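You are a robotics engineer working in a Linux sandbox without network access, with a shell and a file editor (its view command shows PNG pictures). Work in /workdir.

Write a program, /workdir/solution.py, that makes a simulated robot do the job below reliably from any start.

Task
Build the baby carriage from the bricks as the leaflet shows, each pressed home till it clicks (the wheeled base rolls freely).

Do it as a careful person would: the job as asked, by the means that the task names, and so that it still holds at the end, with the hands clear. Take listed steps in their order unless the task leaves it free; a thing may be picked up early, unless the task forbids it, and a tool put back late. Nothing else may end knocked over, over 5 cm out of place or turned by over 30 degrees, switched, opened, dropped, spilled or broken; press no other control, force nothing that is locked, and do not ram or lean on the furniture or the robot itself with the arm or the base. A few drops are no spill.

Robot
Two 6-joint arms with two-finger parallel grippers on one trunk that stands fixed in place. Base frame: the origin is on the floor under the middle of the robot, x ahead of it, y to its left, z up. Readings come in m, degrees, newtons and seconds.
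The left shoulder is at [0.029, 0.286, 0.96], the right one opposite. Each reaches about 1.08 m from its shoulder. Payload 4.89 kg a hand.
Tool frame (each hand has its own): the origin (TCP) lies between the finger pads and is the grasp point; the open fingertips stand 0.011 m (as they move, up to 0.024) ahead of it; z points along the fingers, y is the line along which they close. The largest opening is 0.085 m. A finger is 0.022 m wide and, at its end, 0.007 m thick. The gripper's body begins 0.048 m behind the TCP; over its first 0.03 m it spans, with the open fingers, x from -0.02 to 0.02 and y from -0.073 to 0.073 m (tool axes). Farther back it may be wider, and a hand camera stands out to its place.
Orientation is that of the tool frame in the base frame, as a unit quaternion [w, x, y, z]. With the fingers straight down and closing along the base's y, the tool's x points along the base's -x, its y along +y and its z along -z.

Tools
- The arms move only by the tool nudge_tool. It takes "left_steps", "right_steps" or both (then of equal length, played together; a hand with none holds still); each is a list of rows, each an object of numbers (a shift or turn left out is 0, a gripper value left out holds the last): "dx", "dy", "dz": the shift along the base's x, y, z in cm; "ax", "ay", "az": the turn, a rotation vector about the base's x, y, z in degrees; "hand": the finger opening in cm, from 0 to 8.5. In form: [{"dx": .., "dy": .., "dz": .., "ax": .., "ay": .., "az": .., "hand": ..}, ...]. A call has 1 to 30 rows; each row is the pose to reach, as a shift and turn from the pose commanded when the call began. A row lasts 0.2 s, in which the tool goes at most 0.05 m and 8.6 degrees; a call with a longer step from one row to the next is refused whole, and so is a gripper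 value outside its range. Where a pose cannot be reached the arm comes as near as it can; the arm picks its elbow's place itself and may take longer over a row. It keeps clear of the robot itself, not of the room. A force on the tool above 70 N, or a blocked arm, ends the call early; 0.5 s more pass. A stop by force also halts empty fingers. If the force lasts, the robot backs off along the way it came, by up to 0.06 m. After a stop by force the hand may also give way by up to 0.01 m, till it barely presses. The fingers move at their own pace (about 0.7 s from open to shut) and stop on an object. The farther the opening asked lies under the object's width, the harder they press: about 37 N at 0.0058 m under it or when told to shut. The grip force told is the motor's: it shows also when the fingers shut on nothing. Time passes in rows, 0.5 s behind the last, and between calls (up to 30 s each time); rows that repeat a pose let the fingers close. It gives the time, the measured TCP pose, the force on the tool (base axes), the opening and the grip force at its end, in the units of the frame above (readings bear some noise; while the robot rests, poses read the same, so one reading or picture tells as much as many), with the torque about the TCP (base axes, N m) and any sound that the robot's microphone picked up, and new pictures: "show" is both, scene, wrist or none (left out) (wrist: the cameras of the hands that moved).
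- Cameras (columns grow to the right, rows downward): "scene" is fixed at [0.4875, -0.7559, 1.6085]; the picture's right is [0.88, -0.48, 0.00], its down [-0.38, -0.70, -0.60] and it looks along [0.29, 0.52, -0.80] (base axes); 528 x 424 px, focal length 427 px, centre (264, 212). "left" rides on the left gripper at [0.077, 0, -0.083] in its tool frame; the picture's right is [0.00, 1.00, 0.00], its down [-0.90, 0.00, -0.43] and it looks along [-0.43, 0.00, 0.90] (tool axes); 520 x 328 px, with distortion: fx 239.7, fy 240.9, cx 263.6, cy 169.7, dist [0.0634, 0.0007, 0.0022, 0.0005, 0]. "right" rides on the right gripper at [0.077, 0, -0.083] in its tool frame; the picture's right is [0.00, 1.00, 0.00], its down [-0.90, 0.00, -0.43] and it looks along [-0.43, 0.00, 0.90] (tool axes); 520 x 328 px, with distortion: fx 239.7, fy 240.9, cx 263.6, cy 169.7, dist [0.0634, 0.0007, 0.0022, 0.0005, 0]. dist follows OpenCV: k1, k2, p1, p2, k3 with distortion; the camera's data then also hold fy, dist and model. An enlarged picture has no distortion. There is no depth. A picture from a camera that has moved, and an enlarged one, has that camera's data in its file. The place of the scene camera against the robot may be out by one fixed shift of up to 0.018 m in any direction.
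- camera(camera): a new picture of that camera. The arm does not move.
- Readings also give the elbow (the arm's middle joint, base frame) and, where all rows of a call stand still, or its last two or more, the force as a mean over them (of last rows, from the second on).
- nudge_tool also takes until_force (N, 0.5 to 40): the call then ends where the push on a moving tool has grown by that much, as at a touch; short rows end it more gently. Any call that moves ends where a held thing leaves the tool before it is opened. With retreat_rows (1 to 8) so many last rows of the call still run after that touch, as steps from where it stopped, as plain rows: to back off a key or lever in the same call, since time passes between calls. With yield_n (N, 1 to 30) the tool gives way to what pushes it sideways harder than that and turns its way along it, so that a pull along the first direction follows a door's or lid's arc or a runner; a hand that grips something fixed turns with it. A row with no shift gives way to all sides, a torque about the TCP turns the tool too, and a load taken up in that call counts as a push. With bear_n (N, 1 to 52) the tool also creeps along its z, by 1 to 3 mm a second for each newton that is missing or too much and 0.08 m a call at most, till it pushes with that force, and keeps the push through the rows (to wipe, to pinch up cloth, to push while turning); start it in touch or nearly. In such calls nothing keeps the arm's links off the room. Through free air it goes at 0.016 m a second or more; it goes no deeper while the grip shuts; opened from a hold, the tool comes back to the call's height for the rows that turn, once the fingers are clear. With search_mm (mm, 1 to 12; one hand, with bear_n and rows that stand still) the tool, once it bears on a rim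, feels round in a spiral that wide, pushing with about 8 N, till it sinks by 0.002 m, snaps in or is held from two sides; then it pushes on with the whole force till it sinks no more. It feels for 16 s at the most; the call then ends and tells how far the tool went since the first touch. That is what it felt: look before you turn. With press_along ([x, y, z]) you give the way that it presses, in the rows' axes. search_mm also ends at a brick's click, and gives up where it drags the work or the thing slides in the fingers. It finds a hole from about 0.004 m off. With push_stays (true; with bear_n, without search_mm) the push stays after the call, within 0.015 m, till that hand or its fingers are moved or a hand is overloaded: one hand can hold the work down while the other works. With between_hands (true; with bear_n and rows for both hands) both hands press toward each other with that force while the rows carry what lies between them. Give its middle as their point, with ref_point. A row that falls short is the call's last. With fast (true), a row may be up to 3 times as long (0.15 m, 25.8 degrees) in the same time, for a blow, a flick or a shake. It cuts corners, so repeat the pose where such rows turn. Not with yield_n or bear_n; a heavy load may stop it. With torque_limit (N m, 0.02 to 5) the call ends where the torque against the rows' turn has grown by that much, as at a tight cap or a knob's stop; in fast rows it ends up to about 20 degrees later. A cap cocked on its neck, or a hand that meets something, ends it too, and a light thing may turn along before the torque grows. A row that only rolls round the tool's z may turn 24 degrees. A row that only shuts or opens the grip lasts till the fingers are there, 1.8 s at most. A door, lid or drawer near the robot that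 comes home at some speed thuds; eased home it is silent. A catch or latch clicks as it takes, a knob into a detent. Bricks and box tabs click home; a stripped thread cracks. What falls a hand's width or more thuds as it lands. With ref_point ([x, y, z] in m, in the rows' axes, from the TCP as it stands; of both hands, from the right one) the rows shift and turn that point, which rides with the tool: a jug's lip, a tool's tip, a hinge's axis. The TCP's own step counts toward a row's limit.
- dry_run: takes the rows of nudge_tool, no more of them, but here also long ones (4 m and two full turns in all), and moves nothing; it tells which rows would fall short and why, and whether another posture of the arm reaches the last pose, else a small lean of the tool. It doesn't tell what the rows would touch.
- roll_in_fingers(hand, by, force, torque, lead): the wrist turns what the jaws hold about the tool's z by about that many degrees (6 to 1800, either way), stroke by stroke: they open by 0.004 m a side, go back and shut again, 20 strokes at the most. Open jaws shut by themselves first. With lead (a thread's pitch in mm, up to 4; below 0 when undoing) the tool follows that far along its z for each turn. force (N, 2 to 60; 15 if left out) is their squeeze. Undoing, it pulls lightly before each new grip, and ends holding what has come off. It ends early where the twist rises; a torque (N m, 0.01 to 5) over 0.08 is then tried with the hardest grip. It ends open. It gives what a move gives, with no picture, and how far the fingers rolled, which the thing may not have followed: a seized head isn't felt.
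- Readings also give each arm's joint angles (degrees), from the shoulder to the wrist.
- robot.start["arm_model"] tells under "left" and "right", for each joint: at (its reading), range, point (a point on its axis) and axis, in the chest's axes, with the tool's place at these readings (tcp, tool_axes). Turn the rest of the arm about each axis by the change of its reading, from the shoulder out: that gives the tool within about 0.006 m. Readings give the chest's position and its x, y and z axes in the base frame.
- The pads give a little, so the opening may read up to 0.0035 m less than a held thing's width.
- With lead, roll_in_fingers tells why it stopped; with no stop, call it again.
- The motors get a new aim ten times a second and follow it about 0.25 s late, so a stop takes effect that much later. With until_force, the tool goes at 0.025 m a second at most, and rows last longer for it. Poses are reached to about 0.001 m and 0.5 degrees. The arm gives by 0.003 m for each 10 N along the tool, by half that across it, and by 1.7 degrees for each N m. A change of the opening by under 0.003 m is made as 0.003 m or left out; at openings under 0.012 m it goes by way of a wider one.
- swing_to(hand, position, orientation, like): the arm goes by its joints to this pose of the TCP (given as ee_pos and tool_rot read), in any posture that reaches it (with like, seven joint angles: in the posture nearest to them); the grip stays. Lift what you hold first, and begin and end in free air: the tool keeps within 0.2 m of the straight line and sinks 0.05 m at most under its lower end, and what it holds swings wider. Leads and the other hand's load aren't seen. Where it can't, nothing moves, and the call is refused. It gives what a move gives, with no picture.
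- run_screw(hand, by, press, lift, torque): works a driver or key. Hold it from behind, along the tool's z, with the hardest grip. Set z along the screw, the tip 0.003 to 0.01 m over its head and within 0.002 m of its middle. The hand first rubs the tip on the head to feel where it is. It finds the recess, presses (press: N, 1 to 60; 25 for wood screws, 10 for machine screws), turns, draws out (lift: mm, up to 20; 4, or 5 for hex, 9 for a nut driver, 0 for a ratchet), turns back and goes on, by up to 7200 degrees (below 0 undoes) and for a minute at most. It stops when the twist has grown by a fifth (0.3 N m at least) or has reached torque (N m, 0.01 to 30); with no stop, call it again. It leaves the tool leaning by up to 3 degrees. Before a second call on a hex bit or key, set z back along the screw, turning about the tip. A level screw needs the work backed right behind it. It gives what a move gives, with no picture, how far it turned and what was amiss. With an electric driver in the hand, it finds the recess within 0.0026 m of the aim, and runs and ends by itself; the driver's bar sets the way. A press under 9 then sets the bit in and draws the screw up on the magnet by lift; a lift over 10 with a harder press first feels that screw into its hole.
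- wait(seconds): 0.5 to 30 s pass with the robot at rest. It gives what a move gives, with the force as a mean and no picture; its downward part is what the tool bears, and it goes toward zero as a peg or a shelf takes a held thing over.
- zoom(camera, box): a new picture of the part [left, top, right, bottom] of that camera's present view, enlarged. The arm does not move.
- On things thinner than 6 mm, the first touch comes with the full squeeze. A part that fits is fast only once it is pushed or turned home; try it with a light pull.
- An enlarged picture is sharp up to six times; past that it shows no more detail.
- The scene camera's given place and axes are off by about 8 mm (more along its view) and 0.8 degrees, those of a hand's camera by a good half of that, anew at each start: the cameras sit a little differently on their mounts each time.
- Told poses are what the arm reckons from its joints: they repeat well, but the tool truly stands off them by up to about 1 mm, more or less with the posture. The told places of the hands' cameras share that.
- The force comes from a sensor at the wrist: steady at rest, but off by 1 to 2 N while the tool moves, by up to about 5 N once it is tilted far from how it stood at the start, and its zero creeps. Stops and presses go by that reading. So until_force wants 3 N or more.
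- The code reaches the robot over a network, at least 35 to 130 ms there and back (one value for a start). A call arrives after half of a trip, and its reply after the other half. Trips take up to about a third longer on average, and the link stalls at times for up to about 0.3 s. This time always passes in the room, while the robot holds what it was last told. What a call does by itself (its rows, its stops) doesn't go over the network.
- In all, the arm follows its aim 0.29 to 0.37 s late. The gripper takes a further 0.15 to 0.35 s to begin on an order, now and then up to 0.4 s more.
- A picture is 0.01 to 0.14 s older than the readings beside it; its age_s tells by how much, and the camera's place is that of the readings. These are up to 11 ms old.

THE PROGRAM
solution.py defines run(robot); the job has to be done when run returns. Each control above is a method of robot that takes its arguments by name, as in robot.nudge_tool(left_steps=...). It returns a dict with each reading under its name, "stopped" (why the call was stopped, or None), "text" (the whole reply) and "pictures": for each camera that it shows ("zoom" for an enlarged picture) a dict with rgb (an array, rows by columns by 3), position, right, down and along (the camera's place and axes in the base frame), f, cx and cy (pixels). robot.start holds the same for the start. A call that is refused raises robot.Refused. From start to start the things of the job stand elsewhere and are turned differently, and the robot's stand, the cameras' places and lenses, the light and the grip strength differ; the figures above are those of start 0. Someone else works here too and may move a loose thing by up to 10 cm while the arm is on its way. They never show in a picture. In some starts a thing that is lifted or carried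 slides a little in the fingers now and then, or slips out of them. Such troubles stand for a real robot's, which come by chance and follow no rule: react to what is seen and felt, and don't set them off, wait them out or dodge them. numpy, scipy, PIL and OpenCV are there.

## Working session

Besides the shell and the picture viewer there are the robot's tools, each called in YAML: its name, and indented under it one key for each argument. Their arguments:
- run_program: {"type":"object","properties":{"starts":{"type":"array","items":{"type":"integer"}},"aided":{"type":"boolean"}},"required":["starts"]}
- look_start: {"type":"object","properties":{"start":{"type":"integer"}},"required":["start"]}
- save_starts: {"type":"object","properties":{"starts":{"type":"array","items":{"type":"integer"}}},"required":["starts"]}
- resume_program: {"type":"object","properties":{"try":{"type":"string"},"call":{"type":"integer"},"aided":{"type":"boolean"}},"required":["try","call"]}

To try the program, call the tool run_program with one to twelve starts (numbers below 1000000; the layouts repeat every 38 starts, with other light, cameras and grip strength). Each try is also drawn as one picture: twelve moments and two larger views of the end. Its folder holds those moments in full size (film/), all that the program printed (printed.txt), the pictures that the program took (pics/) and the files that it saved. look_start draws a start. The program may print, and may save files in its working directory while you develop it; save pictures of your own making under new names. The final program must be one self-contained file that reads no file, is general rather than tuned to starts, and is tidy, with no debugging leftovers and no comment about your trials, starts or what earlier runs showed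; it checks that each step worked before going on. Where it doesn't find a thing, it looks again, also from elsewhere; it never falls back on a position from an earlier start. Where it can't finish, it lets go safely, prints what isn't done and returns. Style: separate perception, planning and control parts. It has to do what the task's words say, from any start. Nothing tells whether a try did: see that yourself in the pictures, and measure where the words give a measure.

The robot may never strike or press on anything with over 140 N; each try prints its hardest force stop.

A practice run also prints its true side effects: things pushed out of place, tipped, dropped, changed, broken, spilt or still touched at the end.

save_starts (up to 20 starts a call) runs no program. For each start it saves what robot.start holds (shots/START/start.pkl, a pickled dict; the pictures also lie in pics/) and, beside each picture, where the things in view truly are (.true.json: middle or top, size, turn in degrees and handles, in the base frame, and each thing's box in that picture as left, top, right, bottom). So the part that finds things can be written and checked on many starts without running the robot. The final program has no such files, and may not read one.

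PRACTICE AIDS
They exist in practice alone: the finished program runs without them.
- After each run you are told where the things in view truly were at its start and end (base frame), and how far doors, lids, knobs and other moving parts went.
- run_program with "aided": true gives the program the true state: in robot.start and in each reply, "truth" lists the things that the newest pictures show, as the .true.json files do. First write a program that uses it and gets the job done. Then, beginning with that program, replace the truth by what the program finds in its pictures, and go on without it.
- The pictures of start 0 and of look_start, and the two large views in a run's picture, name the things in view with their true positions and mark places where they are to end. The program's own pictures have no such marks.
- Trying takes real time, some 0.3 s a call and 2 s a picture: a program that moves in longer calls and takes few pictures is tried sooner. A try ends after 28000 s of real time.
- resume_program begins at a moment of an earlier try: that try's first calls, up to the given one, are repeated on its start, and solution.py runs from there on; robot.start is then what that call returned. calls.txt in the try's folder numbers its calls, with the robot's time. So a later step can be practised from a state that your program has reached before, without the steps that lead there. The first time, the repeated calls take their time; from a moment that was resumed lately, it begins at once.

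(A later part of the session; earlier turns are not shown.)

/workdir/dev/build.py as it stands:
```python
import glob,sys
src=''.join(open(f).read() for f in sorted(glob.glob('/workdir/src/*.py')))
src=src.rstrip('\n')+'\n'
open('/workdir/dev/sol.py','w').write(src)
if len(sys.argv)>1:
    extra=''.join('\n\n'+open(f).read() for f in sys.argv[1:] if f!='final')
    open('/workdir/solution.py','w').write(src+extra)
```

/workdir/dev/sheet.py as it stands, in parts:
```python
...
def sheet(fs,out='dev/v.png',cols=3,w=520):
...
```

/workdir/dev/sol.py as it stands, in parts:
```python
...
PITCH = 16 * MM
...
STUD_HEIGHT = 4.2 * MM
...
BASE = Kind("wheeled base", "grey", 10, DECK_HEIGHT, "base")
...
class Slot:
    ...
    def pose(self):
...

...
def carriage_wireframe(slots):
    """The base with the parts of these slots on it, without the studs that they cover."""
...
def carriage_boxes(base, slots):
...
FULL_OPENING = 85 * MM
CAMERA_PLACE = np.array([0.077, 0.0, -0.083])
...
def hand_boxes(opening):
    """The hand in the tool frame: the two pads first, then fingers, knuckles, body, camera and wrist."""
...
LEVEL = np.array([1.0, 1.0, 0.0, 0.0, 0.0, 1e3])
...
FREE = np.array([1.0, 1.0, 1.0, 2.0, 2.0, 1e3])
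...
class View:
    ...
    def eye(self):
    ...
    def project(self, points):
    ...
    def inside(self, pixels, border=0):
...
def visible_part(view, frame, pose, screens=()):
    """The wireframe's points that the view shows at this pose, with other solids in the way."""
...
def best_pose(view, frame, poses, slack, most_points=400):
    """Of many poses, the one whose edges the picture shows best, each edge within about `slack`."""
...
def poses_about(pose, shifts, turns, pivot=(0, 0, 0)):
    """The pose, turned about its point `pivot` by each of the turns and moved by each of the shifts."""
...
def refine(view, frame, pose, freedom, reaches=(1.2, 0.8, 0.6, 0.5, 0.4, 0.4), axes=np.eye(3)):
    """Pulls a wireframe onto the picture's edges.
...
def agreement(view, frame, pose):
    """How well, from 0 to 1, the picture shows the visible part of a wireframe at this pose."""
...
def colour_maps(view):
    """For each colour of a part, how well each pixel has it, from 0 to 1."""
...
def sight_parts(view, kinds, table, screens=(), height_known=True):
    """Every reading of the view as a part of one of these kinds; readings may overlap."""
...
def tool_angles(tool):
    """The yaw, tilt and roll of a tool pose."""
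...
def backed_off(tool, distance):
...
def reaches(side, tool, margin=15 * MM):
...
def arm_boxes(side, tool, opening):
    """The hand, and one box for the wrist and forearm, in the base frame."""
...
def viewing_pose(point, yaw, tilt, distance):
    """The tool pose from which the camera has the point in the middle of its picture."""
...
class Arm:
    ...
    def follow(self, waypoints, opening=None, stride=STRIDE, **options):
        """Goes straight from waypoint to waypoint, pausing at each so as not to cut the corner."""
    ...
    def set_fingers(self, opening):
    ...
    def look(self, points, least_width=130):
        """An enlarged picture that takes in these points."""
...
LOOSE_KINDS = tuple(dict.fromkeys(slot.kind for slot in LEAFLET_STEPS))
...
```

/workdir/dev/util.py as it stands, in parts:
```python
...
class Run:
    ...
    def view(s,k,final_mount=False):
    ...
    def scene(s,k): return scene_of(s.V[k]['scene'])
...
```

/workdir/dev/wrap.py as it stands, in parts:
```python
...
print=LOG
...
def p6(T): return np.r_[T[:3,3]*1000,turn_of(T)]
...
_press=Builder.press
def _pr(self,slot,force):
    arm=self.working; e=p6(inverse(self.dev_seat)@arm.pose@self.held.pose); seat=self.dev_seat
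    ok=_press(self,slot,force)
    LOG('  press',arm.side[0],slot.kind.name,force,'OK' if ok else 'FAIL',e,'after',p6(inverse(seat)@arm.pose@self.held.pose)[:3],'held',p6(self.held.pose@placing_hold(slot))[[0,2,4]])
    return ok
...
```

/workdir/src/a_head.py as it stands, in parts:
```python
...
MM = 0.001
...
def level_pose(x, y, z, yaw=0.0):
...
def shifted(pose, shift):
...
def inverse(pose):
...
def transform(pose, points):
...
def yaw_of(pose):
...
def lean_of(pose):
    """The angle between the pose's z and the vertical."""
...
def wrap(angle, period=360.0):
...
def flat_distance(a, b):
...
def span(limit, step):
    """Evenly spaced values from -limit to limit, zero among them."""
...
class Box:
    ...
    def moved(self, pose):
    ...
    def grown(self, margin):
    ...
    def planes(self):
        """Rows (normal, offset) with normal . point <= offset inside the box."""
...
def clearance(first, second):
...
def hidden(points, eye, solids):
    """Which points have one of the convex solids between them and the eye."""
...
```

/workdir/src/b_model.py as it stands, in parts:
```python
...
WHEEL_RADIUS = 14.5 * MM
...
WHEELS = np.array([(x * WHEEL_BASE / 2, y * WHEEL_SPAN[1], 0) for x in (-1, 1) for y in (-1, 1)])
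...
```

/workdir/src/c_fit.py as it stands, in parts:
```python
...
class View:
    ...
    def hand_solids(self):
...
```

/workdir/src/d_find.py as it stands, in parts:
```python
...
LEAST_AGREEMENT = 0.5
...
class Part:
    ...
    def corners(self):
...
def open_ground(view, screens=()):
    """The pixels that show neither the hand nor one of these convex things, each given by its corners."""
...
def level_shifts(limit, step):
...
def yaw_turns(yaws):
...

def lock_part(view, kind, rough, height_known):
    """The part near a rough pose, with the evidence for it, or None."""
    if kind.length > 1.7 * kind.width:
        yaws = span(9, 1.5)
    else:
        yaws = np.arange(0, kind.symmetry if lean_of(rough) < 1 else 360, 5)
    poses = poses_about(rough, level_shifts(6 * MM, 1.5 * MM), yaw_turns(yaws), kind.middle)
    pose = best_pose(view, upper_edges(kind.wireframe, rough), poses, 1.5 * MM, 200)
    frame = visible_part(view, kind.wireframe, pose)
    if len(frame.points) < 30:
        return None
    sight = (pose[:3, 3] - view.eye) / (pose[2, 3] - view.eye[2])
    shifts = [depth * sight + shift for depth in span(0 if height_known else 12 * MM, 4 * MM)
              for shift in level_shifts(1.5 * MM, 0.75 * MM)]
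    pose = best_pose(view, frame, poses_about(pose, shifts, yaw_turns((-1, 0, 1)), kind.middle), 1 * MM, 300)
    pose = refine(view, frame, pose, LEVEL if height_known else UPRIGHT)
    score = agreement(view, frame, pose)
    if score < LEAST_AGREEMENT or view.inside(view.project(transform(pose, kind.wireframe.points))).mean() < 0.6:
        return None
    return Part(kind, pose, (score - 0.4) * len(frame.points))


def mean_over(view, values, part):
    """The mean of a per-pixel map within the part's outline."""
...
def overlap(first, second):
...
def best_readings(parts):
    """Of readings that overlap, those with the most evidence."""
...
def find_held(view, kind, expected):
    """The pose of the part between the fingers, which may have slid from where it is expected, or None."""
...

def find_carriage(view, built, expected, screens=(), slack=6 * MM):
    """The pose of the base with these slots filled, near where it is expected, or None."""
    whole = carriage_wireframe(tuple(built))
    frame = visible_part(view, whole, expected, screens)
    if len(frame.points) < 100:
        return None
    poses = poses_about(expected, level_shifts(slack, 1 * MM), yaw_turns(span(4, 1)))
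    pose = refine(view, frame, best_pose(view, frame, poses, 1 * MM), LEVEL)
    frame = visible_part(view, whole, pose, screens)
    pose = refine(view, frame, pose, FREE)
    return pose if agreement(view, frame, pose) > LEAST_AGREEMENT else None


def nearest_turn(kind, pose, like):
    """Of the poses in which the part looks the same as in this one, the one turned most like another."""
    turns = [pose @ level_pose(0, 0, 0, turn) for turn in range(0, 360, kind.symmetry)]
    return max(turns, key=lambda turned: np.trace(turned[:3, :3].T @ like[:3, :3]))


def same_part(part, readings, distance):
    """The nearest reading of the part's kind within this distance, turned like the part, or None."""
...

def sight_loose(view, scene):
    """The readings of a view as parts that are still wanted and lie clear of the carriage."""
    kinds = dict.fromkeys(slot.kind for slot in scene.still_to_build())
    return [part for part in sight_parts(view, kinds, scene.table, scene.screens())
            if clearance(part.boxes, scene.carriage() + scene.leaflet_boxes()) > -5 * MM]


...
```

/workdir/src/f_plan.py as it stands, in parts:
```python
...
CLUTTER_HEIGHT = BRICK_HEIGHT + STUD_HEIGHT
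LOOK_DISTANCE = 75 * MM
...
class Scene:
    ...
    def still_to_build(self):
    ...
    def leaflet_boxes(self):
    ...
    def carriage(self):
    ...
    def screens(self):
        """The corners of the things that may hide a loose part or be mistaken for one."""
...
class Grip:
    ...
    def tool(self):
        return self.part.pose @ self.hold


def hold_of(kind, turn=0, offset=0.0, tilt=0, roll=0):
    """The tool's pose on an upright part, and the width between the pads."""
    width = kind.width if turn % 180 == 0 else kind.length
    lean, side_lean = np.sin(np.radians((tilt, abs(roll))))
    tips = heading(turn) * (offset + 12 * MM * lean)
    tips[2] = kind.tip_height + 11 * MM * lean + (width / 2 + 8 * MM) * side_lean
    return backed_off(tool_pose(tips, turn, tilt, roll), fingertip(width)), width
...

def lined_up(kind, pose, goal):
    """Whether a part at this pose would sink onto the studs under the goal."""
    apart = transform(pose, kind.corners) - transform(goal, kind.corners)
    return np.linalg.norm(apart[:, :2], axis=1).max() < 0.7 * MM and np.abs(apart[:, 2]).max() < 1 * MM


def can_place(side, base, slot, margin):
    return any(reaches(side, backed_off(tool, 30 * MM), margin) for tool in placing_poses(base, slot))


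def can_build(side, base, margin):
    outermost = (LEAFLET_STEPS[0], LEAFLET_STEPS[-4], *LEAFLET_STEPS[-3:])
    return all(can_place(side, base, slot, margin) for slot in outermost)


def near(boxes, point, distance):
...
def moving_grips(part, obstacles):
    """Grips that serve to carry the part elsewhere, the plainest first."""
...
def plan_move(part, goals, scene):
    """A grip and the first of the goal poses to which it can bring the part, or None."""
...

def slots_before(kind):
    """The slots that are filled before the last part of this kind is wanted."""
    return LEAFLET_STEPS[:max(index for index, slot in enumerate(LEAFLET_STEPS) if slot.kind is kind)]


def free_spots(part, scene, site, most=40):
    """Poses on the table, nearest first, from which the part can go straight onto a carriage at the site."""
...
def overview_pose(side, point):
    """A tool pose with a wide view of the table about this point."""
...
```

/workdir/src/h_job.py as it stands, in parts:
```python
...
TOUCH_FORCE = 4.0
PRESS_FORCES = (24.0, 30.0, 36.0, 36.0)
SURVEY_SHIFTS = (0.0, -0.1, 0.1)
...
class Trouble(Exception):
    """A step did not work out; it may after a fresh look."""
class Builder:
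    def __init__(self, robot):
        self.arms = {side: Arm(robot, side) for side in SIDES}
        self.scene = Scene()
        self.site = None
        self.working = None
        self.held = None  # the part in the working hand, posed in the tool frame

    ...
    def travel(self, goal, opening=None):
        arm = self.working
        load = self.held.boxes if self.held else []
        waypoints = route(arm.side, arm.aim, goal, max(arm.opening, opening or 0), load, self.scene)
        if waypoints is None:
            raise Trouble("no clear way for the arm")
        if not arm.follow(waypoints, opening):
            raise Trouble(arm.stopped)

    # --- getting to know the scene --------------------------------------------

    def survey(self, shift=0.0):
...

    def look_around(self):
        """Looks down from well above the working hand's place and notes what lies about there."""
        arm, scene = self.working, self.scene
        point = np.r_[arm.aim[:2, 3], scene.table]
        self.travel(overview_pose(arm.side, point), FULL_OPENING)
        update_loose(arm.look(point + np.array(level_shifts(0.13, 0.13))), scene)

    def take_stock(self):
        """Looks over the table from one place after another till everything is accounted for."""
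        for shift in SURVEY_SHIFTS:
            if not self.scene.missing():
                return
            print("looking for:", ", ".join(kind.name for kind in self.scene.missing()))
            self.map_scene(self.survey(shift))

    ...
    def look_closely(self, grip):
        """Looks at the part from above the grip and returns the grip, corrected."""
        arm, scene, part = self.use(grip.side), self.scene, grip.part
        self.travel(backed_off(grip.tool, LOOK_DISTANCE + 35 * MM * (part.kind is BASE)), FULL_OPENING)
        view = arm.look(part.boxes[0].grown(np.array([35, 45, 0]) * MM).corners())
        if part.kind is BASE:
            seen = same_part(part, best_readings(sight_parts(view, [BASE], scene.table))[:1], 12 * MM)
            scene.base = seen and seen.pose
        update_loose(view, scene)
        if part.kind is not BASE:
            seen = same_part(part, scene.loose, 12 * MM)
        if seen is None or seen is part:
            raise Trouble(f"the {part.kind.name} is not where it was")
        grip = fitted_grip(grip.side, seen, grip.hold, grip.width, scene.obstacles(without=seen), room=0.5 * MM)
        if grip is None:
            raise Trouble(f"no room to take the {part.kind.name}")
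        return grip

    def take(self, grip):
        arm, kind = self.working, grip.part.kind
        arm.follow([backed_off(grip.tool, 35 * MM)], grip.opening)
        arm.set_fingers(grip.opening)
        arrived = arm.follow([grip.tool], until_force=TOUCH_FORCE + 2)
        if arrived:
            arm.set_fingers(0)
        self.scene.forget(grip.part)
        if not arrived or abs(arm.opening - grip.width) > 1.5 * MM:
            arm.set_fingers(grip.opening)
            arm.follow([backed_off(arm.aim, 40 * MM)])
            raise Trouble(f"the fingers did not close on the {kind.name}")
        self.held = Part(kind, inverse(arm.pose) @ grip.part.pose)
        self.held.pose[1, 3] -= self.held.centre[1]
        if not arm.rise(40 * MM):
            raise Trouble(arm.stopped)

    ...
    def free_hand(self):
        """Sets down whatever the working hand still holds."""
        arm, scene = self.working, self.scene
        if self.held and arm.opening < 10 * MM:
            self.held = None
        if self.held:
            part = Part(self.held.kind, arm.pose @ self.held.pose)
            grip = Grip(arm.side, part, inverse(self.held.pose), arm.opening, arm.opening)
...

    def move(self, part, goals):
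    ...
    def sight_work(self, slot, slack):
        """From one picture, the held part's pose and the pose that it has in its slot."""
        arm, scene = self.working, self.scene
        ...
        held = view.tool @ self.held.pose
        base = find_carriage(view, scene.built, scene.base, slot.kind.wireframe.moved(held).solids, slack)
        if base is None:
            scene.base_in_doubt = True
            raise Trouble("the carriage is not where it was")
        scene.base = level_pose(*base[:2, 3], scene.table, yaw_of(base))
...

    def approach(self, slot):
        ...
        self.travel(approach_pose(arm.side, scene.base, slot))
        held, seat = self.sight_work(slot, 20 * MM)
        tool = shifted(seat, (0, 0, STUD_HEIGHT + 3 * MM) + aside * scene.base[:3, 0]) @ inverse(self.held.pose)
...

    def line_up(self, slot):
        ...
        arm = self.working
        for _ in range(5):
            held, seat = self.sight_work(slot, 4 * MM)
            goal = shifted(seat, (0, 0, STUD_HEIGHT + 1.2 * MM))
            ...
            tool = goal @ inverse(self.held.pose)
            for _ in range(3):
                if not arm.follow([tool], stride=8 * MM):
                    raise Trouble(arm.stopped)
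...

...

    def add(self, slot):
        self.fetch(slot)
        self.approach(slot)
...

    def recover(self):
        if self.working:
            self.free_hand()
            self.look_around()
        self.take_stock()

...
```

View /workdir/runs/016_start13/film.png

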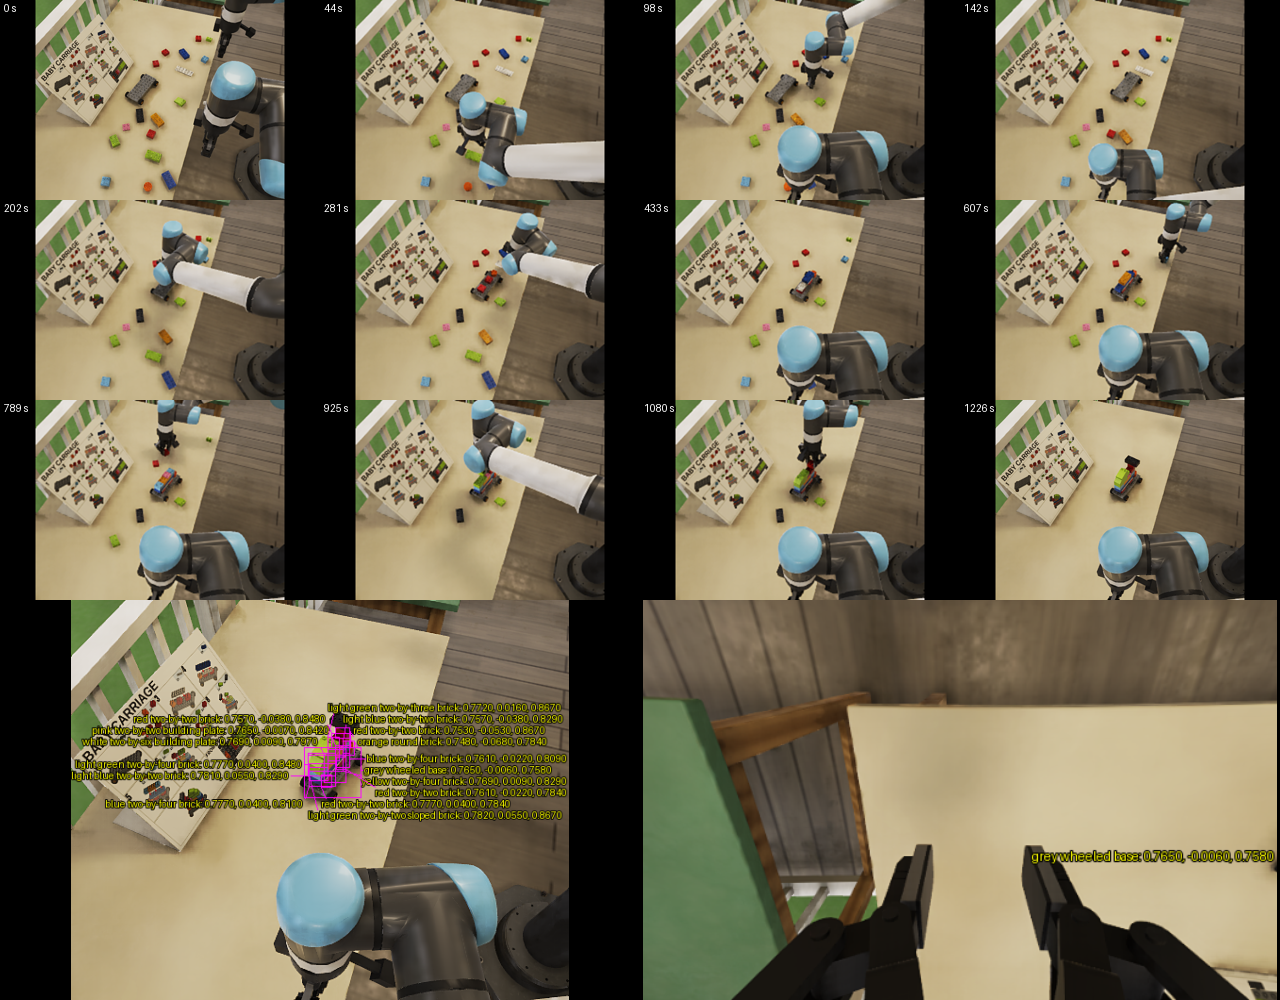

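```bash
cd /workdir; grep -B3 -A3 "left the tool" runs/016_start13/moves.txt | cut -c1-200; python3 - <<'E'
import sys; sys.path.insert(0,'dev')
from util import *
R=Run('016')
prev=None
for k,d in enumerate(R.V):
    has=any('yellow' in n for n,p in d['scene']['loose'])
    if prev and not has: print('yellow gone before view',k); last=k if k<80 else last
    prev=has
v=R.view(last-1); sc=R.scene(last-1)
for p in sight_parts(v,LOOSE_KINDS,sc.table): print(p.kind.name,p.pose[:3,3],p.evidence)
m=colour_maps(v)
for k in (97,139):
    print(k,[(t['name'],t['centre'],t['yaw']) for t in R.V[k]['truth'] if 'light blue' in t['name'] or 'two-by-three' in t['name']])
ims=[v.rgb[...,::-1],cv2.cvtColor((m['yellow']*255).astype(np.uint8),cv2.COLOR_GRAY2BGR),R.view(97).rgb[...,::-1],R.view(139).rgb[...,::-1],R.view(140).rgb[...,::-1],R.view(141).rgb[...,::-1]]
sheet(ims,'dev/v.png',cols=3,w=520)
E
```

```text
 586.8 #413 l 1 [0. 0. 0. 0. 0. 0. 0.]  [0.8438, 0.5073, 0.7695] F [-0.4, -0.7, -0.2] w 0.0315 28.1 
 587.7 #414 l 1 [0. 0. 0. 0. 0. 0. 0.]  [0.8438, 0.5073, 0.7695] F [-0.3, -0.6, -0.3] w 0.0315 28.2 
 588.8 #415 l 2 [0. 0. 4. 0. 0. 0.]  [0.8434, 0.5076, 0.8094] F [0.0, -0.3, -0.9] w 0.0315 27.3 
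 592.4 #416 l 22 [ -14.26  -49.65    6.28    0.      0.   -103.76]  [0.7364, 0.2088, 0.8467] F [0.0, 0.0, -0.3] w 0.0 22.8 ['stopped in row 16 (left hand): the held thing left the tool; the commanded 
 594.7 #417 l 7 [-0.7   0.08  9.83 -0.38 -0.57 43.61  8.5 ]  [0.729, 0.2093, 0.9454] F [0.0, -0.2, -0.5] w 0.0853 0.0 
 599.5 #419 l 11 [-10.94  29.04   5.5   -0.    -0.     6.44]  [0.6194, 0.4999, 1.0004] F [0.0, -0.5, -0.4] w 0.0853 0.1 
 602.4 #420 r 11 [  0.28  25.88 -15.46   0.     0.   -18.24   8.5 ]  [0.6227, -0.241, 0.8447] F [0.1, 0.8, -0.1] w 0.0853 0.1 
--
 901.6 #657 l 1 [0. 0. 0. 0. 0. 0. 0.]  [0.8834, 0.343, 0.7701] F [0.1, -0.1, 0.2] w 0.0315 27.8 
 902.5 #658 l 1 [0. 0. 0. 0. 0. 0. 0.]  [0.8834, 0.343, 0.7701] F [-0.1, -0.2, -0.1] w 0.0315 27.9 
 903.6 #659 l 2 [ 0.  0.  4. -0. -0. -0.]  [0.8835, 0.3432, 0.8096] F [-0.2, -0.2, -0.9] w 0.0315 28.1 
 905.7 #660 l 18 [-10.59 -28.7   10.86  -0.    -0.   119.99]  [0.8412, 0.2274, 0.8537] F [0.0, -0.2, -0.9] w 0.0 20.6 ['stopped in row 8 (left hand): the held thing left the tool; the commanded pose i
 907.2 #661 l 4 [-0.7   0.05  9.13 -0.44  0.48 -7.93  8.5 ]  [0.8338, 0.2276, 0.945] F [0.0, -0.3, -0.6] w 0.0848 0.1 
 909.7 #663 l 4 [ 2.06  3.66 -9.97  0.    0.   -8.18  8.5 ]  [0.8551, 0.2648, 0.845] F [-0.1, -0.1, -0.2] w 0.0848 0.0 
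 912.2 #665 l 2 [ 0.01  0.04 -4.    0.    0.   -0.07  4.55]  [0.855, 0.2648, 0.8055] F [0.1, -0.5, -0.1] w 0.046 0.1 
yellow gone before view 33
yellow gone before view 88
red 2x2 brick [0.745 0.263 0.74 ] 131.372102853601
green 2x2 slope [0.718 0.352 0.74 ] 34.87284159534541
green 2x3 slope [0.719 0.36  0.74 ] 41.634831817897144
97 [('light blue two-by-two brick', [0.7, 0.314, 0.752], 106.0), ('light blue two-by-two brick', [0.622, -0.242, 0.752], 72.0), ('light green two-by-three brick', [0.885, 0.344, 0.752], -45.0)]
139 [('light blue two-by-two brick', [0.782, 0.061, 0.829], 75.0), ('light blue two-by-two brick', [0.757, -0.032, 0.829], -15.0), ('light green two-by-three brick', [0.856, 0.265, 0.752], -12.0)]
```

View /workdir/dev/v.png

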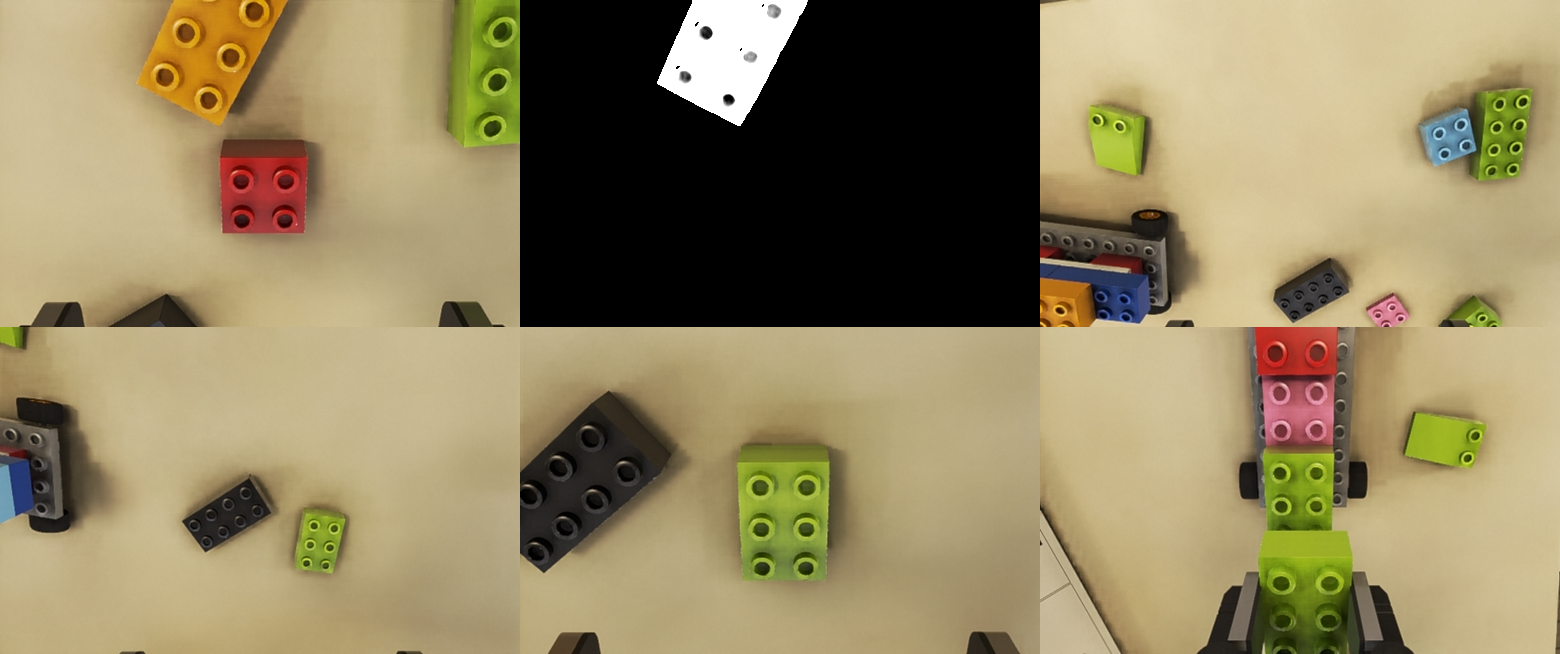

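```bash
cd /workdir; python3 - <<'E'
def sub(p,a,b,n=1):
    s=open(p).read(); assert s.count(a)>=1,(p,a); open(p,'w').write(s.replace(a,b) if n==0 else s.replace(a,b,n))
def between(p,a,b,new):
    s=open(p).read(); i=s.index(a); j=s.index(b,i) if b else len(s); open(p,'w').write(s[:i]+new+s[j:])
D='/workdir/src/d_find.py'; F='/workdir/src/f_plan.py'; H='/workdir/src/h_job.py'
sub(D,'def lock_part(view, kind, rough, height_known):','def lock_part(view, kind, rough, height_known=True):')
between(D,'def find_carriage(','def nearest_turn(','''def find_carriage(view, built, expected, slack, screens=()):
    """The pose of the base with these slots filled, near where it is expected, or None."""
    whole = carriage_wireframe(tuple(built))

    def lock(rough, slack):
        frame = visible_part(view, whole, rough, screens)
        if len(frame.points) < 100:
            return 0.0, rough
        poses = poses_about(rough, level_shifts(slack, 1 * MM), yaw_turns(span(slack / MM / 2, 1)))
        pose = refine(view, frame, best_pose(view, frame, poses, 1 * MM), LEVEL)
        frame = visible_part(view, whole, pose, screens)
        pose = refine(view, frame, pose, FREE)
        score = agreement(view, frame, pose)
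        return (score > LEAST_AGREEMENT and lean_of(pose) < 4) * (score - 0.3) * len(frame.points), pose

    evidence, pose = lock(expected, min(slack, PITCH / 2))
    if evidence and slack > PITCH / 2:
        rolled = [lock(pose @ level_pose(columns * PITCH, 0, 0), 2 * MM) for columns in (-2, -1, 1, 2)]
        evidence, pose = max([(evidence, pose)] + rolled, key=lambda reading: reading[0])
    return pose if evidence else None


def search_carriage(view, built, last, screens=()):
    """The pose of a carriage that is up to 13 cm from where it last stood, found by its colours, or None."""
    colours = colour_maps(view)
    poses = poses_about(last, level_shifts(0.13, 6 * MM), yaw_turns(span(90, 5)))
    members = [(BASE, np.eye(4))] + [(slot.kind, slot.pose) for slot in built]
    solids = carriage_wireframe(tuple(built)).solids[:len(members)]
    scores = np.zeros(len(poses))
    for kind, pose in members:
        tops = transform(pose, kind.studs)
        for top in tops[~hidden(tops + (0, 0, 1 * MM), np.array([0, 0, 10.0]), solids)]:
            pixels = view.project(poses[:, :3, :3] @ top + poses[:, :3, 3])
            x, y = np.clip(pixels, 0, view.size - 1).astype(int).T
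            likeness = cv2.blur(colours[kind.colour].astype(np.float32), (5, 5))
            scores += likeness[y, x] * view.inside(pixels) * (1 if kind is BASE else 3)
    for _ in range(6):
        rough = poses[scores.argmax()]
        pose = find_carriage(view, built, rough, PITCH, screens)
        if pose is not None:
            return pose
        scores[np.linalg.norm(poses - rough, axis=1)[:, [0, 3]] @ (0.1, 1) < 0.02] = 0
    return None


''')
between(D,'def sight_loose(',None,'''def sight_loose(view, scene, screens=()):
    """The readings of a view as parts that are still wanted and lie clear of the carriage."""
    kinds = dict.fromkeys(slot.kind for slot in scene.still_to_build())
    return [part for part in sight_parts(view, kinds, scene.table, scene.screens() + list(screens))
            if clearance(part.boxes, scene.carriage() + scene.leaflet_boxes()) > -5 * MM]


def update_loose(view, scene, screens=()):
    """Brings the scene's loose parts up to date as far as the view shows them."""
    free = open_ground(view, scene.screens() + list(screens))

    def in_sight(part):
        return view.inside(view.project(part.corners), 2).all() and mean_over(view, free, part) > 0.7

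    unseen = [part for part in scene.loose if not in_sight(part)]
    readings = sight_loose(view, scene, screens)
    for part in scene.loose:
        if part not in unseen and not same_part(part, readings, 5 * MM):
            readings += filter(None, [lock_part(view, part.kind, part.pose)])
    seen = [part for part in best_readings(readings)
            if in_sight(part) or view.inside(view.project(part.corners)).all()
            and not any(overlap(part, other) for other in unseen)]
    scene.loose = seen + [part for part in unseen if not any(overlap(part, other) for other in seen)]
''')
sub(F,'''        return self.part.pose @ self.hold

''','''        return self.part.pose @ self.hold

    def above(self, distance):
        """The tool pose from which the open fingers come down over the part."""
        across = self.tool[:3, 1]
        up = np.array([0, 0, 1.0]) - across[2] * across
        return shifted(self.tool, distance * up / np.linalg.norm(up))

''')
between(F,'def lined_up(','def can_place(','''def lined_up(kind, pose, goal):
    """Whether a part at this pose would sink onto the studs under the goal."""
    apart = transform(pose, kind.studs - (0, 0, kind.height)) - transform(goal, kind.studs - (0, 0, kind.height))
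    return np.linalg.norm(apart[:, :2], axis=1).max() < 0.5 * MM and np.abs(apart[:, 2]).max() < 1 * MM


def holds_well(slot, held, opening):
    """Whether a part that sits like this in the fingers can still be pressed into its slot."""
    tool = inverse(held.pose)
    lowest = min(pad.moved(tool).corners()[:, 2].min() for pad in hand_boxes(opening)[:2])
    floor = -3.5 * MM if slot.bricks_below else STUD_HEIGHT - 0.5 * MM
    return floor < lowest < slot.kind.height - 2 * MM and lean_of(tool) > 170


''')
sub(F,'''def slots_before(kind):''','''def inspection_pose(grip, scene):
    """A tool pose over the part, as near to the grip as may be, from which the camera has it in plain sight."""
    part, obstacles = grip.part, scene.obstacles(without=grip.part)
    yaw, tilt, _ = tool_angles(grip.tool)
    poses = [backed_off(grip.tool, LOOK_DISTANCE + 35 * MM * (part.kind is BASE))]
    poses += [viewing_pose(part.centre, yaw + turn, lean, distance) for distance in (0.19, 0.27)
              for lean in (0, tilt, 25) for turn in (0, 45, -45, 90, -90, 135, -135, 180)]
    solids = [box.planes() for box in obstacles if box.corners()[:, 2].max() > scene.table + 2 * CLUTTER_HEIGHT]
    poses = (pose for pose in poses if reaches(grip.side, pose, 8 * MM)
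             and clearance(arm_boxes(grip.side, pose, FULL_OPENING), obstacles) > 10 * MM)
    return next((pose for pose in poses
                 if hidden(part.corners, transform(pose, CAMERA_PLACE), solids).mean() < 0.1), None)


def overshadowed(scene, slot):
    """The loose parts that will be hard to get at once this slot is filled."""
    obstacles = carriage_boxes(scene.base, scene.built + [slot])
    return [part for part in scene.loose if flat_distance(part.pose, scene.base) < 0.2
            and part.kind in [later.kind for later in scene.still_to_build() if later is not slot]
            and not any(lean_of(grip.tool) > 167 for grip in itertools.islice(moving_grips(part, obstacles), 1))]


def slots_before(kind):''')
between(H,'    def look_around(self):','    def take_stock','''    def look_around(self, point):
        """Looks down on a point of the table from well above and notes what stands about it."""
        arm, scene = self.working, self.scene
        point = np.r_[point[:2], scene.table]
        self.travel(overview_pose(arm.side, point), None if self.held else FULL_OPENING)
        view = arm.look(point + np.array(level_shifts(0.13, 0.13)))
        held = [box.grown(5 * MM).moved(arm.pose) for box in (self.held.boxes if self.held else [])]
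        if scene.built and view.inside(view.project(scene.base[:3, 3]), 30):
            base = search_carriage(view, scene.built, scene.base, [box.planes() for box in held])
            if base is not None:
                scene.base = level_pose(*base[:2, 3], scene.table, yaw_of(base))
        update_loose(view, scene, [box.corners() for box in held])

''')
sub(H,'''        self.travel(backed_off(grip.tool, LOOK_DISTANCE + 35 * MM * (part.kind is BASE)), FULL_OPENING)
''','''        pose = inspection_pose(grip, scene)
        if pose is None:
            raise Trouble(f"no clear sight of the {part.kind.name}")
        self.focus = part.centre
        self.travel(pose, FULL_OPENING)
''')
sub(H,'''        arm.follow([backed_off(grip.tool, 35 * MM)], grip.opening)
        arm.set_fingers(grip.opening)
''','''        arm.set_fingers(grip.opening)
        self.travel(grip.above(35 * MM))
''')
sub(H,'''            arm.follow([backed_off(arm.aim, 40 * MM)])
            raise Trouble(f"the fingers did not close''','''            arm.follow([grip.above(40 * MM)])
            raise Trouble(f"the fingers did not close''')
sub(H,'''        if not arm.follow(waypoints, opening):
            raise Trouble(arm.stopped)
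''','''        if not arm.follow(waypoints, opening):
            self.focus = (arm.pose[:3, 3] + 0.06 * (waypoints[0] - arm.pose)[:3, 3]
                          / max(flat_distance(waypoints[0], arm.pose), 0.06))
            raise Trouble(arm.stopped)
''')
sub(H,'''        self.site = None
''','''        self.focus = None  # the place on the table that the work last dealt with
''')
sub(H,'''        base = find_carriage(view, scene.built, scene.base, slot.kind.wireframe.moved(held).solids, slack)
        if base is None:
            scene.base_in_doubt = True
''','''        if not holds_well(slot, self.held, arm.opening):
            raise Trouble(f"the {slot.kind.name} has slid in the fingers")
        base = find_carriage(view, scene.built, scene.base, slack, slot.kind.wireframe.moved(held).solids)
        if base is None:
''')
sub(H,'''        held, seat = self.sight_work(slot, 20 * MM)''','''        self.focus = scene.base[:3, 3]
        held, seat = self.sight_work(slot, PITCH)''')
sub(H,'''            for _ in range(3):
                if not arm.follow([tool], stride=8 * MM):''','''            for _ in range(5):
                if not arm.follow([tool], stride=8 * MM):''')
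sub(H,'''    def add(self, slot):
''','''    def make_room(self, slot):
        """Moves away the parts that the carriage is about to grow over."""
        scene = self.scene
        for _ in range(len(overshadowed(scene, slot))):
            for part in overshadowed(scene, slot):
                spots = free_spots(part, scene, scene.base)
                if plan_move(part, spots, scene):
                    self.move(part, spots)
                    break

    def add(self, slot):
        self.make_room(slot)
''')
sub(H,'''            self.free_hand()
            self.look_around()
''','''            if self.held and self.working.opening < 10 * MM:
                self.held = None
            self.look_around(self.focus)
            self.free_hand()
''')
sub(H,'''        if self.held and arm.opening < 10 * MM:
            self.held = None
        if self.held:''','''        if self.held:''')
sub(H,"PRESS_FORCES = (24.0, 30.0, 36.0, 36.0)","PRESS_FORCES = (22.0, 24.0, 26.0, 30.0, 36.0)")
sub('/workdir/dev/wrap.py','''    ok=_press(self,slot,force)
''','''    _s=arm.sink; low=[]
    def sink(*a,**k):
        r=_s(*a,**k); low.append(p6(inverse(seat)@arm.pose@self.held.pose)[:3]); return r
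    arm.sink=sink
    try: ok=_press(self,slot,force)
    finally: del arm.sink
''')
sub('/workdir/dev/wrap.py',"'after',p6(inverse(seat)@arm.pose@self.held.pose)[:3]","'low',low[-1]")
E
python3 dev/build.py dev/wrap.py; cat > dev/t21.py <<'E'
import sys; sys.path.insert(0,'/workdir/dev')
from util import *
R=Run('016')
rng=np.random.default_rng(0)
for k in (74,97,139):
    v=R.view(k); sc=R.scene(k)
    for _ in range(2):
        last=level_pose(*(sc.base[:2,3]+rng.uniform(-.07,.07,2)),sc.table,yaw_of(sc.base)+rng.uniform(-30,30))
        t=time.time(); b=search_carriage(v,sc.built,last); print(k,None if b is None else ((b-sc.base)[:3,3]*1000,yaw_of(b)-yaw_of(sc.base)),'%.1fs'%(time.time()-t))
for k,d in enumerate(R.V):
    h=R.held(k)
    if h and h.kind is not BASE and k>0 and not R.held(k-1):
        v=R.view(k); sc=R.scene(k); t=time.time()
        hp=find_held(v,h.kind,v.tool@h.pose)
        out=[]
        for sh in (0,16,-32):
            b=find_carriage(v,sc.built,sc.base@level_pose(sh*MM,0,0),PITCH,h.kind.wireframe.moved(hp).solids)
            out.append(None if b is None else (inverse(sc.base)@b)[:2,3].round(4)*1000)
        print(k,h.kind.name,out,'%.1fs'%(time.time()-t))
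E
python3 dev/t21.py
```

```text
74 (array([ 0.134,  0.807, -0.244]), np.float64(-0.010785116691451435)) 1.3s
74 (array([ 0.133,  0.806, -0.245]), np.float64(-0.011417069530608615)) 1.2s
97 (array([ 0.121, -0.526,  0.349]), np.float64(0.08747846403119297)) 1.6s
97 (array([ 0.099, -0.522,  0.275]), np.float64(0.06155292754530706)) 1.7s
139 None 1.7s
139 None 2.0s
29 orange round brick [array([-0.7, -0.7]), array([-0.7, -0.7]), array([-0.7, -0.7])] 1.4s
33 red 2x2 brick [array([-17.1,  -1.1]), array([-17.1,  -1.1]), array([-17.1,  -1.1])] 1.6s
40 red 2x2 brick [array([ 0.8, -0.7]), array([ 0.7, -0.7]), array([ 0.7, -0.7])] 1.5s
45 white 2x6 plate [None, None, None] 0.2s
47 white 2x6 plate [array([-0.9, -0.5]), array([-1. , -0.5]), array([-1.2, -0.5])] 1.5s
59 blue 2x4 brick [array([ 1.3, -0.1]), array([-14.7,  -0.1]), array([-14.7,  -0.1])] 1.8s
68 blue 2x4 brick [array([-1.4,  0.6]), array([-1.4,  0.6]), array([-1.4,  0.6])] 1.6s
88 yellow 2x4 brick [array([0.3, 0.3]), array([0.3, 0.3]), array([0.3, 0.3])] 2.2s
99 light blue 2x2 brick [array([ 1. , -2.2]), None, None] 1.2s
107 light blue 2x2 brick [array([-1.2,  1.1]), None, None] 1.0s
116 pink 2x2 plate [array([ 0.5, -0.2]), array([ 0.5, -0.2]), array([ 0.5, -0.2])] 2.5s
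124 red 2x2 brick [array([ 1.3, -1.3]), array([ 1.3, -1.3]), None] 1.7s
132 green 2x4 brick [array([-1.6,  1.1]), array([-1.6,  1.2]), array([-1.6,  1.1])] 2.0s
141 green 2x3 brick [array([ 0.1, -0.4]), array([ 0.1, -0.4]), array([ 0.1, -0.4])] 2.5s
148 green 2x2 slope [array([ 0.7, -0.5]), None, None] 1.4s
156 red 2x2 brick [array([ 1.2, -0.8]), array([ 1.2, -0.8]), None] 1.8s
164 green 2x3 slope [array([-0.3,  1. ]), array([-0.3,  1. ]), array([-0.3,  1. ])] 2.7s
172 black 2x4 brick [array([-0.7,  0.3]), None, None] 2.3s
```

```bash
cd /workdir; python3 - <<'E'
import sys; sys.path.insert(0,'dev')
from util import *
R=Run('016')
sheet([R.view(k).rgb[...,::-1] for k in (29,33,40,47,59,68)],'dev/v.png',cols=3,w=520)
for k in (29,33,40,47,59,68):
    h=R.held(k); v=R.view(k); sc=R.scene(k); hp=find_held(v,h.kind,v.tool@h.pose); scr=h.kind.wireframe.moved(hp).solids
    b=find_carriage(v,sc.built,sc.base,4*MM,scr); W=carriage_wireframe(tuple(sc.built)); o=[]
    for c in (-2,-1,0,1,2):
        p=b@level_pose(c*PITCH,0,0); fr=visible_part(v,W,p,scr); o.append('%.2f/%d'%(agreement(v,fr,p),len(fr.points)))
    print(k,o)
E
```

```text
29 ['0.66/1094', '0.73/1007', '0.92/842', '0.86/676', '0.82/511']
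33 ['0.85/1027', '0.87/1015', '0.86/1017', '0.77/1041', '0.67/991']
40 ['0.78/633', '0.79/799', '0.84/1005', '0.73/1041', '0.65/1116']
47 ['0.53/807', '0.64/818', '0.78/834', '0.59/882', '0.56/843']
59 ['0.70/996', '0.76/923', '0.74/963', '0.65/924', '0.58/908']
68 ['0.56/751', '0.65/926', '0.81/1084', '0.67/1037', '0.58/1040']
```

View /workdir/dev/v.png

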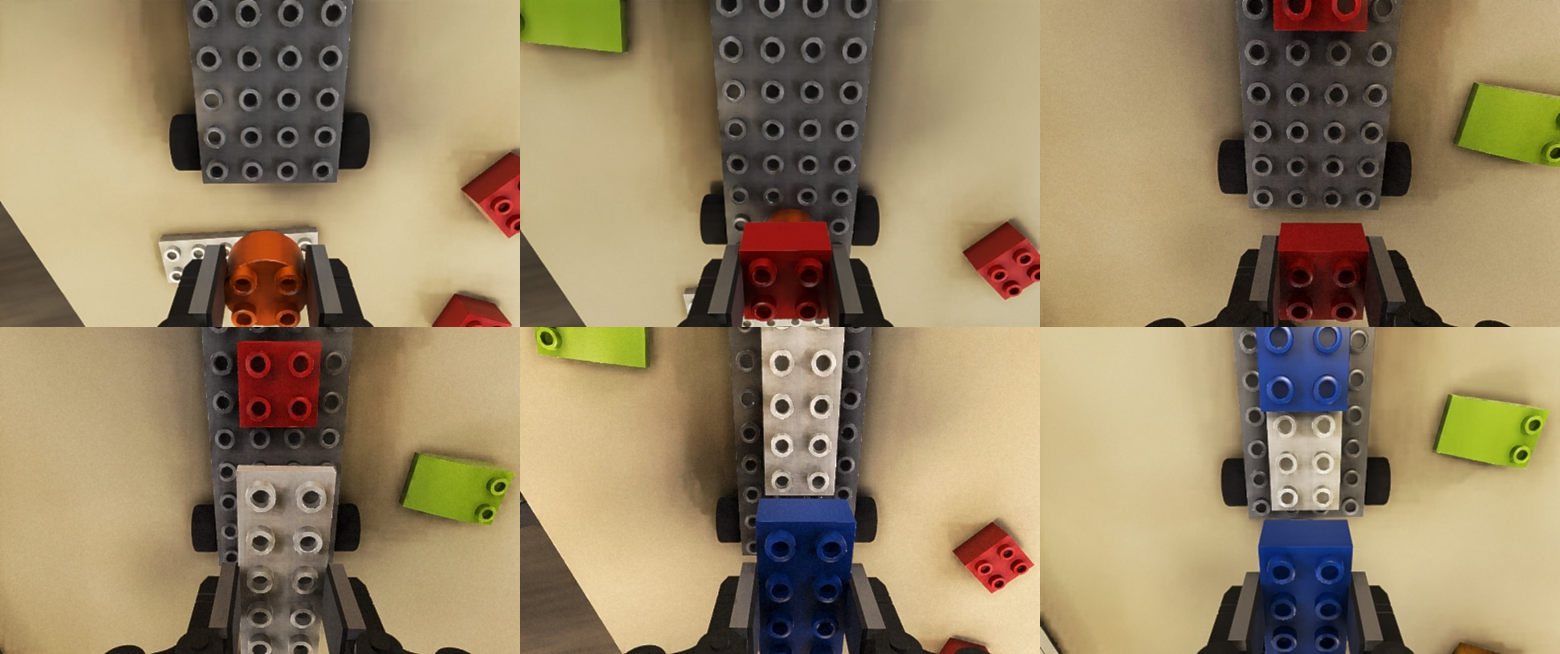

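```bash
cd /workdir; cat > dev/ed.py <<'E'
def sub(p,a,b,n=1):
    s=open(p).read(); assert s.count(a)>=1,(p,a); open(p,'w').write(s.replace(a,b) if n==0 else s.replace(a,b,n))
def between(p,a,b,new):
    s=open(p).read(); i=s.index(a); j=s.index(b,i) if b else len(s); open(p,'w').write(s[:i]+new+s[j:])
A,B,C,D,E_,F,G,H=['/workdir/src/'+n for n in 'a_head.py b_model.py c_fit.py d_find.py e_reach.py f_plan.py g_arm.py h_job.py'.split()]
E
python3 - <<'E'
import sys; sys.path.insert(0,'dev')
from ed import *
between(D,'def find_carriage(','def search_carriage(','''def wheel_contrast(view, base, screens):
    """How much darker the picture is at the wheels of a base at this pose than just before and behind them."""
    def brightness(offsets):
        points = transform(base, [(x + offset * MM, 0.93 * y, WHEEL_RADIUS) for x, y, _ in WHEELS for offset in offsets])
        pixels = view.project(points)
        x, y = pixels[view.inside(pixels) & ~hidden(points, view.eye, screens)].astype(int).T
        return view.smooth[y, x].mean() if len(x) >= len(offsets) else np.nan

    beside, at_wheels = brightness((-26, -23, -20, 20, 23, 26)), brightness((-10, -6, -2, 2, 6, 10))
    return float(np.nan_to_num((beside - at_wheels) / (beside + at_wheels + 1)))


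def find_carriage(view, built, expected, slack, screens=()):
    """The pose of the base with these slots filled, near where it is expected, or None.

    Its studs look alike from column to column, so the wheels tell how far it has rolled.
    """
    whole = carriage_wireframe(tuple(built))

    def lock(rough, slack):
        frame = visible_part(view, whole, rough, screens)
        if len(frame.points) < 100:
            return rough
        poses = poses_about(rough, level_shifts(slack, 1 * MM), yaw_turns(span(slack / MM * 0.7, 1)))
        return refine(view, frame, best_pose(view, frame, poses, 1 * MM), LEVEL)

    pose = lock(expected, slack)
    rolled = [pose @ level_pose(columns * PITCH, 0, 0) for columns in range(-3, 4)]
    contrasts = [wheel_contrast(view, base, tuple(screens) + view.hand_solids()) for base in rolled]
    if max(contrasts) > max(contrasts[3] + 0.25, 0.4):
        pose = lock(rolled[np.argmax(contrasts)], 3 * MM)
    frame = visible_part(view, whole, pose, screens)
    pose = refine(view, frame, pose, FREE)
    return pose if len(frame.points) > 100 and agreement(view, frame, pose) > LEAST_AGREEMENT else None


''')
sub(D,"find_carriage(view, built, rough, PITCH, screens)","find_carriage(view, built, rough, PITCH / 2, screens)")
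sub(H,"self.sight_work(slot, PITCH)","self.sight_work(slot, PITCH / 2)")
sub(D,'''        tops = transform(pose, kind.studs)
''','''        tops, likeness = transform(pose, kind.studs), cv2.blur(colours[kind.colour].astype(np.float32), (5, 5))
''')
sub(D,'''            likeness = cv2.blur(colours[kind.colour].astype(np.float32), (5, 5))
            scores''','''            scores''')
E
python3 dev/build.py dev/wrap.py; sed -i 's/,PITCH,h.kind/,PITCH\/2,h.kind/' dev/t21.py; python3 dev/t21.py; python3 - <<'E'
import sys; sys.path.insert(0,'dev')
from util import *
R=Run('016')
bad=0
for k,d in enumerate(R.V):
    h=R.held(k)
    if h and h.kind is not BASE and k%4==0:
        v=R.view(k); sc=R.scene(k); scr=h.kind.wireframe.moved(v.tool@h.pose).solids+v.hand_solids()
        print(k,np.round([wheel_contrast(v,sc.base@level_pose(c*PITCH,0,0),scr) for c in range(-3,4)],2))
E
```

```text
74 (array([ 0.134,  0.807, -0.244]), np.float64(-0.010785116691451435)) 0.8s
74 (array([ 0.135,  0.808, -0.247]), np.float64(-0.009777866529319112)) 0.7s
97 (array([ 0.121, -0.526,  0.349]), np.float64(0.08747846403119297)) 1.3s
97 (array([ 0.129, -0.531,  0.298]), np.float64(0.0844493557252548)) 1.4s
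139 None 1.9s
139 None 2.4s
29 orange round brick [array([-0.7, -0.7]), array([-0.7, -0.7]), array([-0.7, -0.7])] 0.8s
33 red 2x2 brick [array([-1.2, -1.3]), array([-1.2, -1.3]), array([-1.2, -1.3])] 0.9s
40 red 2x2 brick [array([ 0.8, -0.7]), array([ 0.8, -0.7]), array([ 0.8, -0.7])] 0.9s
45 white 2x6 plate [None, None, None] 0.2s
47 white 2x6 plate [array([-0.9, -0.5]), array([-0.9, -0.5]), array([-0.9, -0.5])] 0.8s
59 blue 2x4 brick [array([ 1.3, -0.1]), array([ 1.3, -0.1]), array([ 1.3, -0.1])] 0.9s
68 blue 2x4 brick [array([-1.4,  0.6]), array([-1.4,  0.6]), array([-1.4,  0.6])] 0.9s
88 yellow 2x4 brick [array([0.3, 0.3]), array([0.3, 0.3]), array([0.3, 0.3])] 1.1s
99 light blue 2x2 brick [array([ 1. , -2.2]), array([ 1. , -2.2]), array([ 1. , -2.2])] 1.0s
107 light blue 2x2 brick [array([-1.2,  1.1]), array([-1.2,  1.1]), array([-1.2,  1.1])] 0.9s
116 pink 2x2 plate [array([ 0.5, -0.2]), array([ 0.5, -0.2]), array([ 0.5, -0.2])] 1.2s
124 red 2x2 brick [array([ 1.3, -1.3]), array([ 1.3, -1.3]), array([ 1.3, -1.3])] 1.1s
132 green 2x4 brick [array([-1.6,  1.1]), array([-1.6,  1.1]), array([-1.6,  1.1])] 1.0s
141 green 2x3 brick [array([ 0.1, -0.4]), array([ 0.1, -0.4]), array([ 0.1, -0.4])] 1.0s
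148 green 2x2 slope [array([ 0.7, -0.5]), array([ 0.7, -0.5]), array([ 0.7, -0.5])] 0.9s
156 red 2x2 brick [array([ 1.2, -0.8]), array([ 1.2, -0.8]), array([ 1.2, -0.8])] 0.9s
164 green 2x3 slope [array([-0.3,  1. ]), array([-0.3,  1. ]), array([-0.3,  1. ])] 1.1s
172 black 2x4 brick [array([-0.7,  0.3]), array([-0.7,  0.3]), array([-0.7,  0.3])] 1.5s
36 [ 0.05 -0.18  0.06  0.6   0.    0.   -0.07]
40 [-0.02 -0.23  0.02  0.69  0.02 -0.53  0.  ]
48 [-0.01 -0.09  0.    0.61  0.12 -0.23 -0.03]
52 [ 0.03 -0.04  0.    0.62  0.19 -0.23 -0.02]
56 [ 0.03 -0.03  0.    0.62  0.11 -0.22 -0.03]
60 [ 0.02 -0.23  0.14  0.57  0.15 -0.04 -0.09]
64 [ 0.02 -0.24  0.13  0.55  0.08 -0.04 -0.06]
68 [-0.03 -0.22  0.1   0.68 -0.06 -0.22 -0.02]
72 [-0.02 -0.22  0.12  0.69 -0.02 -0.23 -0.02]
88 [-0.02 -0.22  0.1   0.67 -0.03 -0.25 -0.01]
92 [-0.07 -0.19  0.16  0.57 -0.02 -0.25 -0.  ]
100 [ 0.   -0.27  0.03  0.64  0.15 -0.21 -0.02]
104 [-0.   -0.27 -0.06  0.6   0.18 -0.19 -0.05]
108 [-0.02 -0.21  0.1   0.68  0.06 -0.27  0.01]
112 [-0.03 -0.21  0.13  0.67 -0.05 -0.25  0.01]
116 [ 0.1  -0.36 -0.16  0.64  0.11 -0.24 -0.07]
120 [-0.02 -0.21  0.11  0.68 -0.04 -0.22 -0.04]
124 [-0.04 -0.22  0.02  0.68  0.12 -0.16 -0.  ]
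128 [ 0.02 -0.35 -0.02  0.6   0.05 -0.22 -0.03]
132 [-0.03 -0.22  0.1   0.67 -0.06 -0.18 -0.02]
136 [-0.03 -0.22  0.12  0.68 -0.03 -0.26 -0.  ]
144 [-0.03 -0.3   0.06  0.64  0.03 -0.37 -0.02]
148 [-0.02 -0.24  0.02  0.69  0.06 -0.2  -0.02]
152 [-0.03 -0.14  0.07  0.33  0.09 -0.12  0.01]
156 [-0.02 -0.23 -0.02  0.65  0.14 -0.16 -0.03]
160 [ 0.05 -0.37 -0.03  0.66  0.09 -0.21  0.02]
164 [-0.03 -0.24  0.08  0.68  0.   -0.17 -0.  ]
168 [-0.03 -0.22 -0.    0.67  0.11 -0.39 -0.  ]
172 [-0.03 -0.2   0.03  0.45 -0.04 -0.09 -0.03]
176 [-0.01 -0.14  0.04  0.44  0.05 -0.23 -0.05]
```

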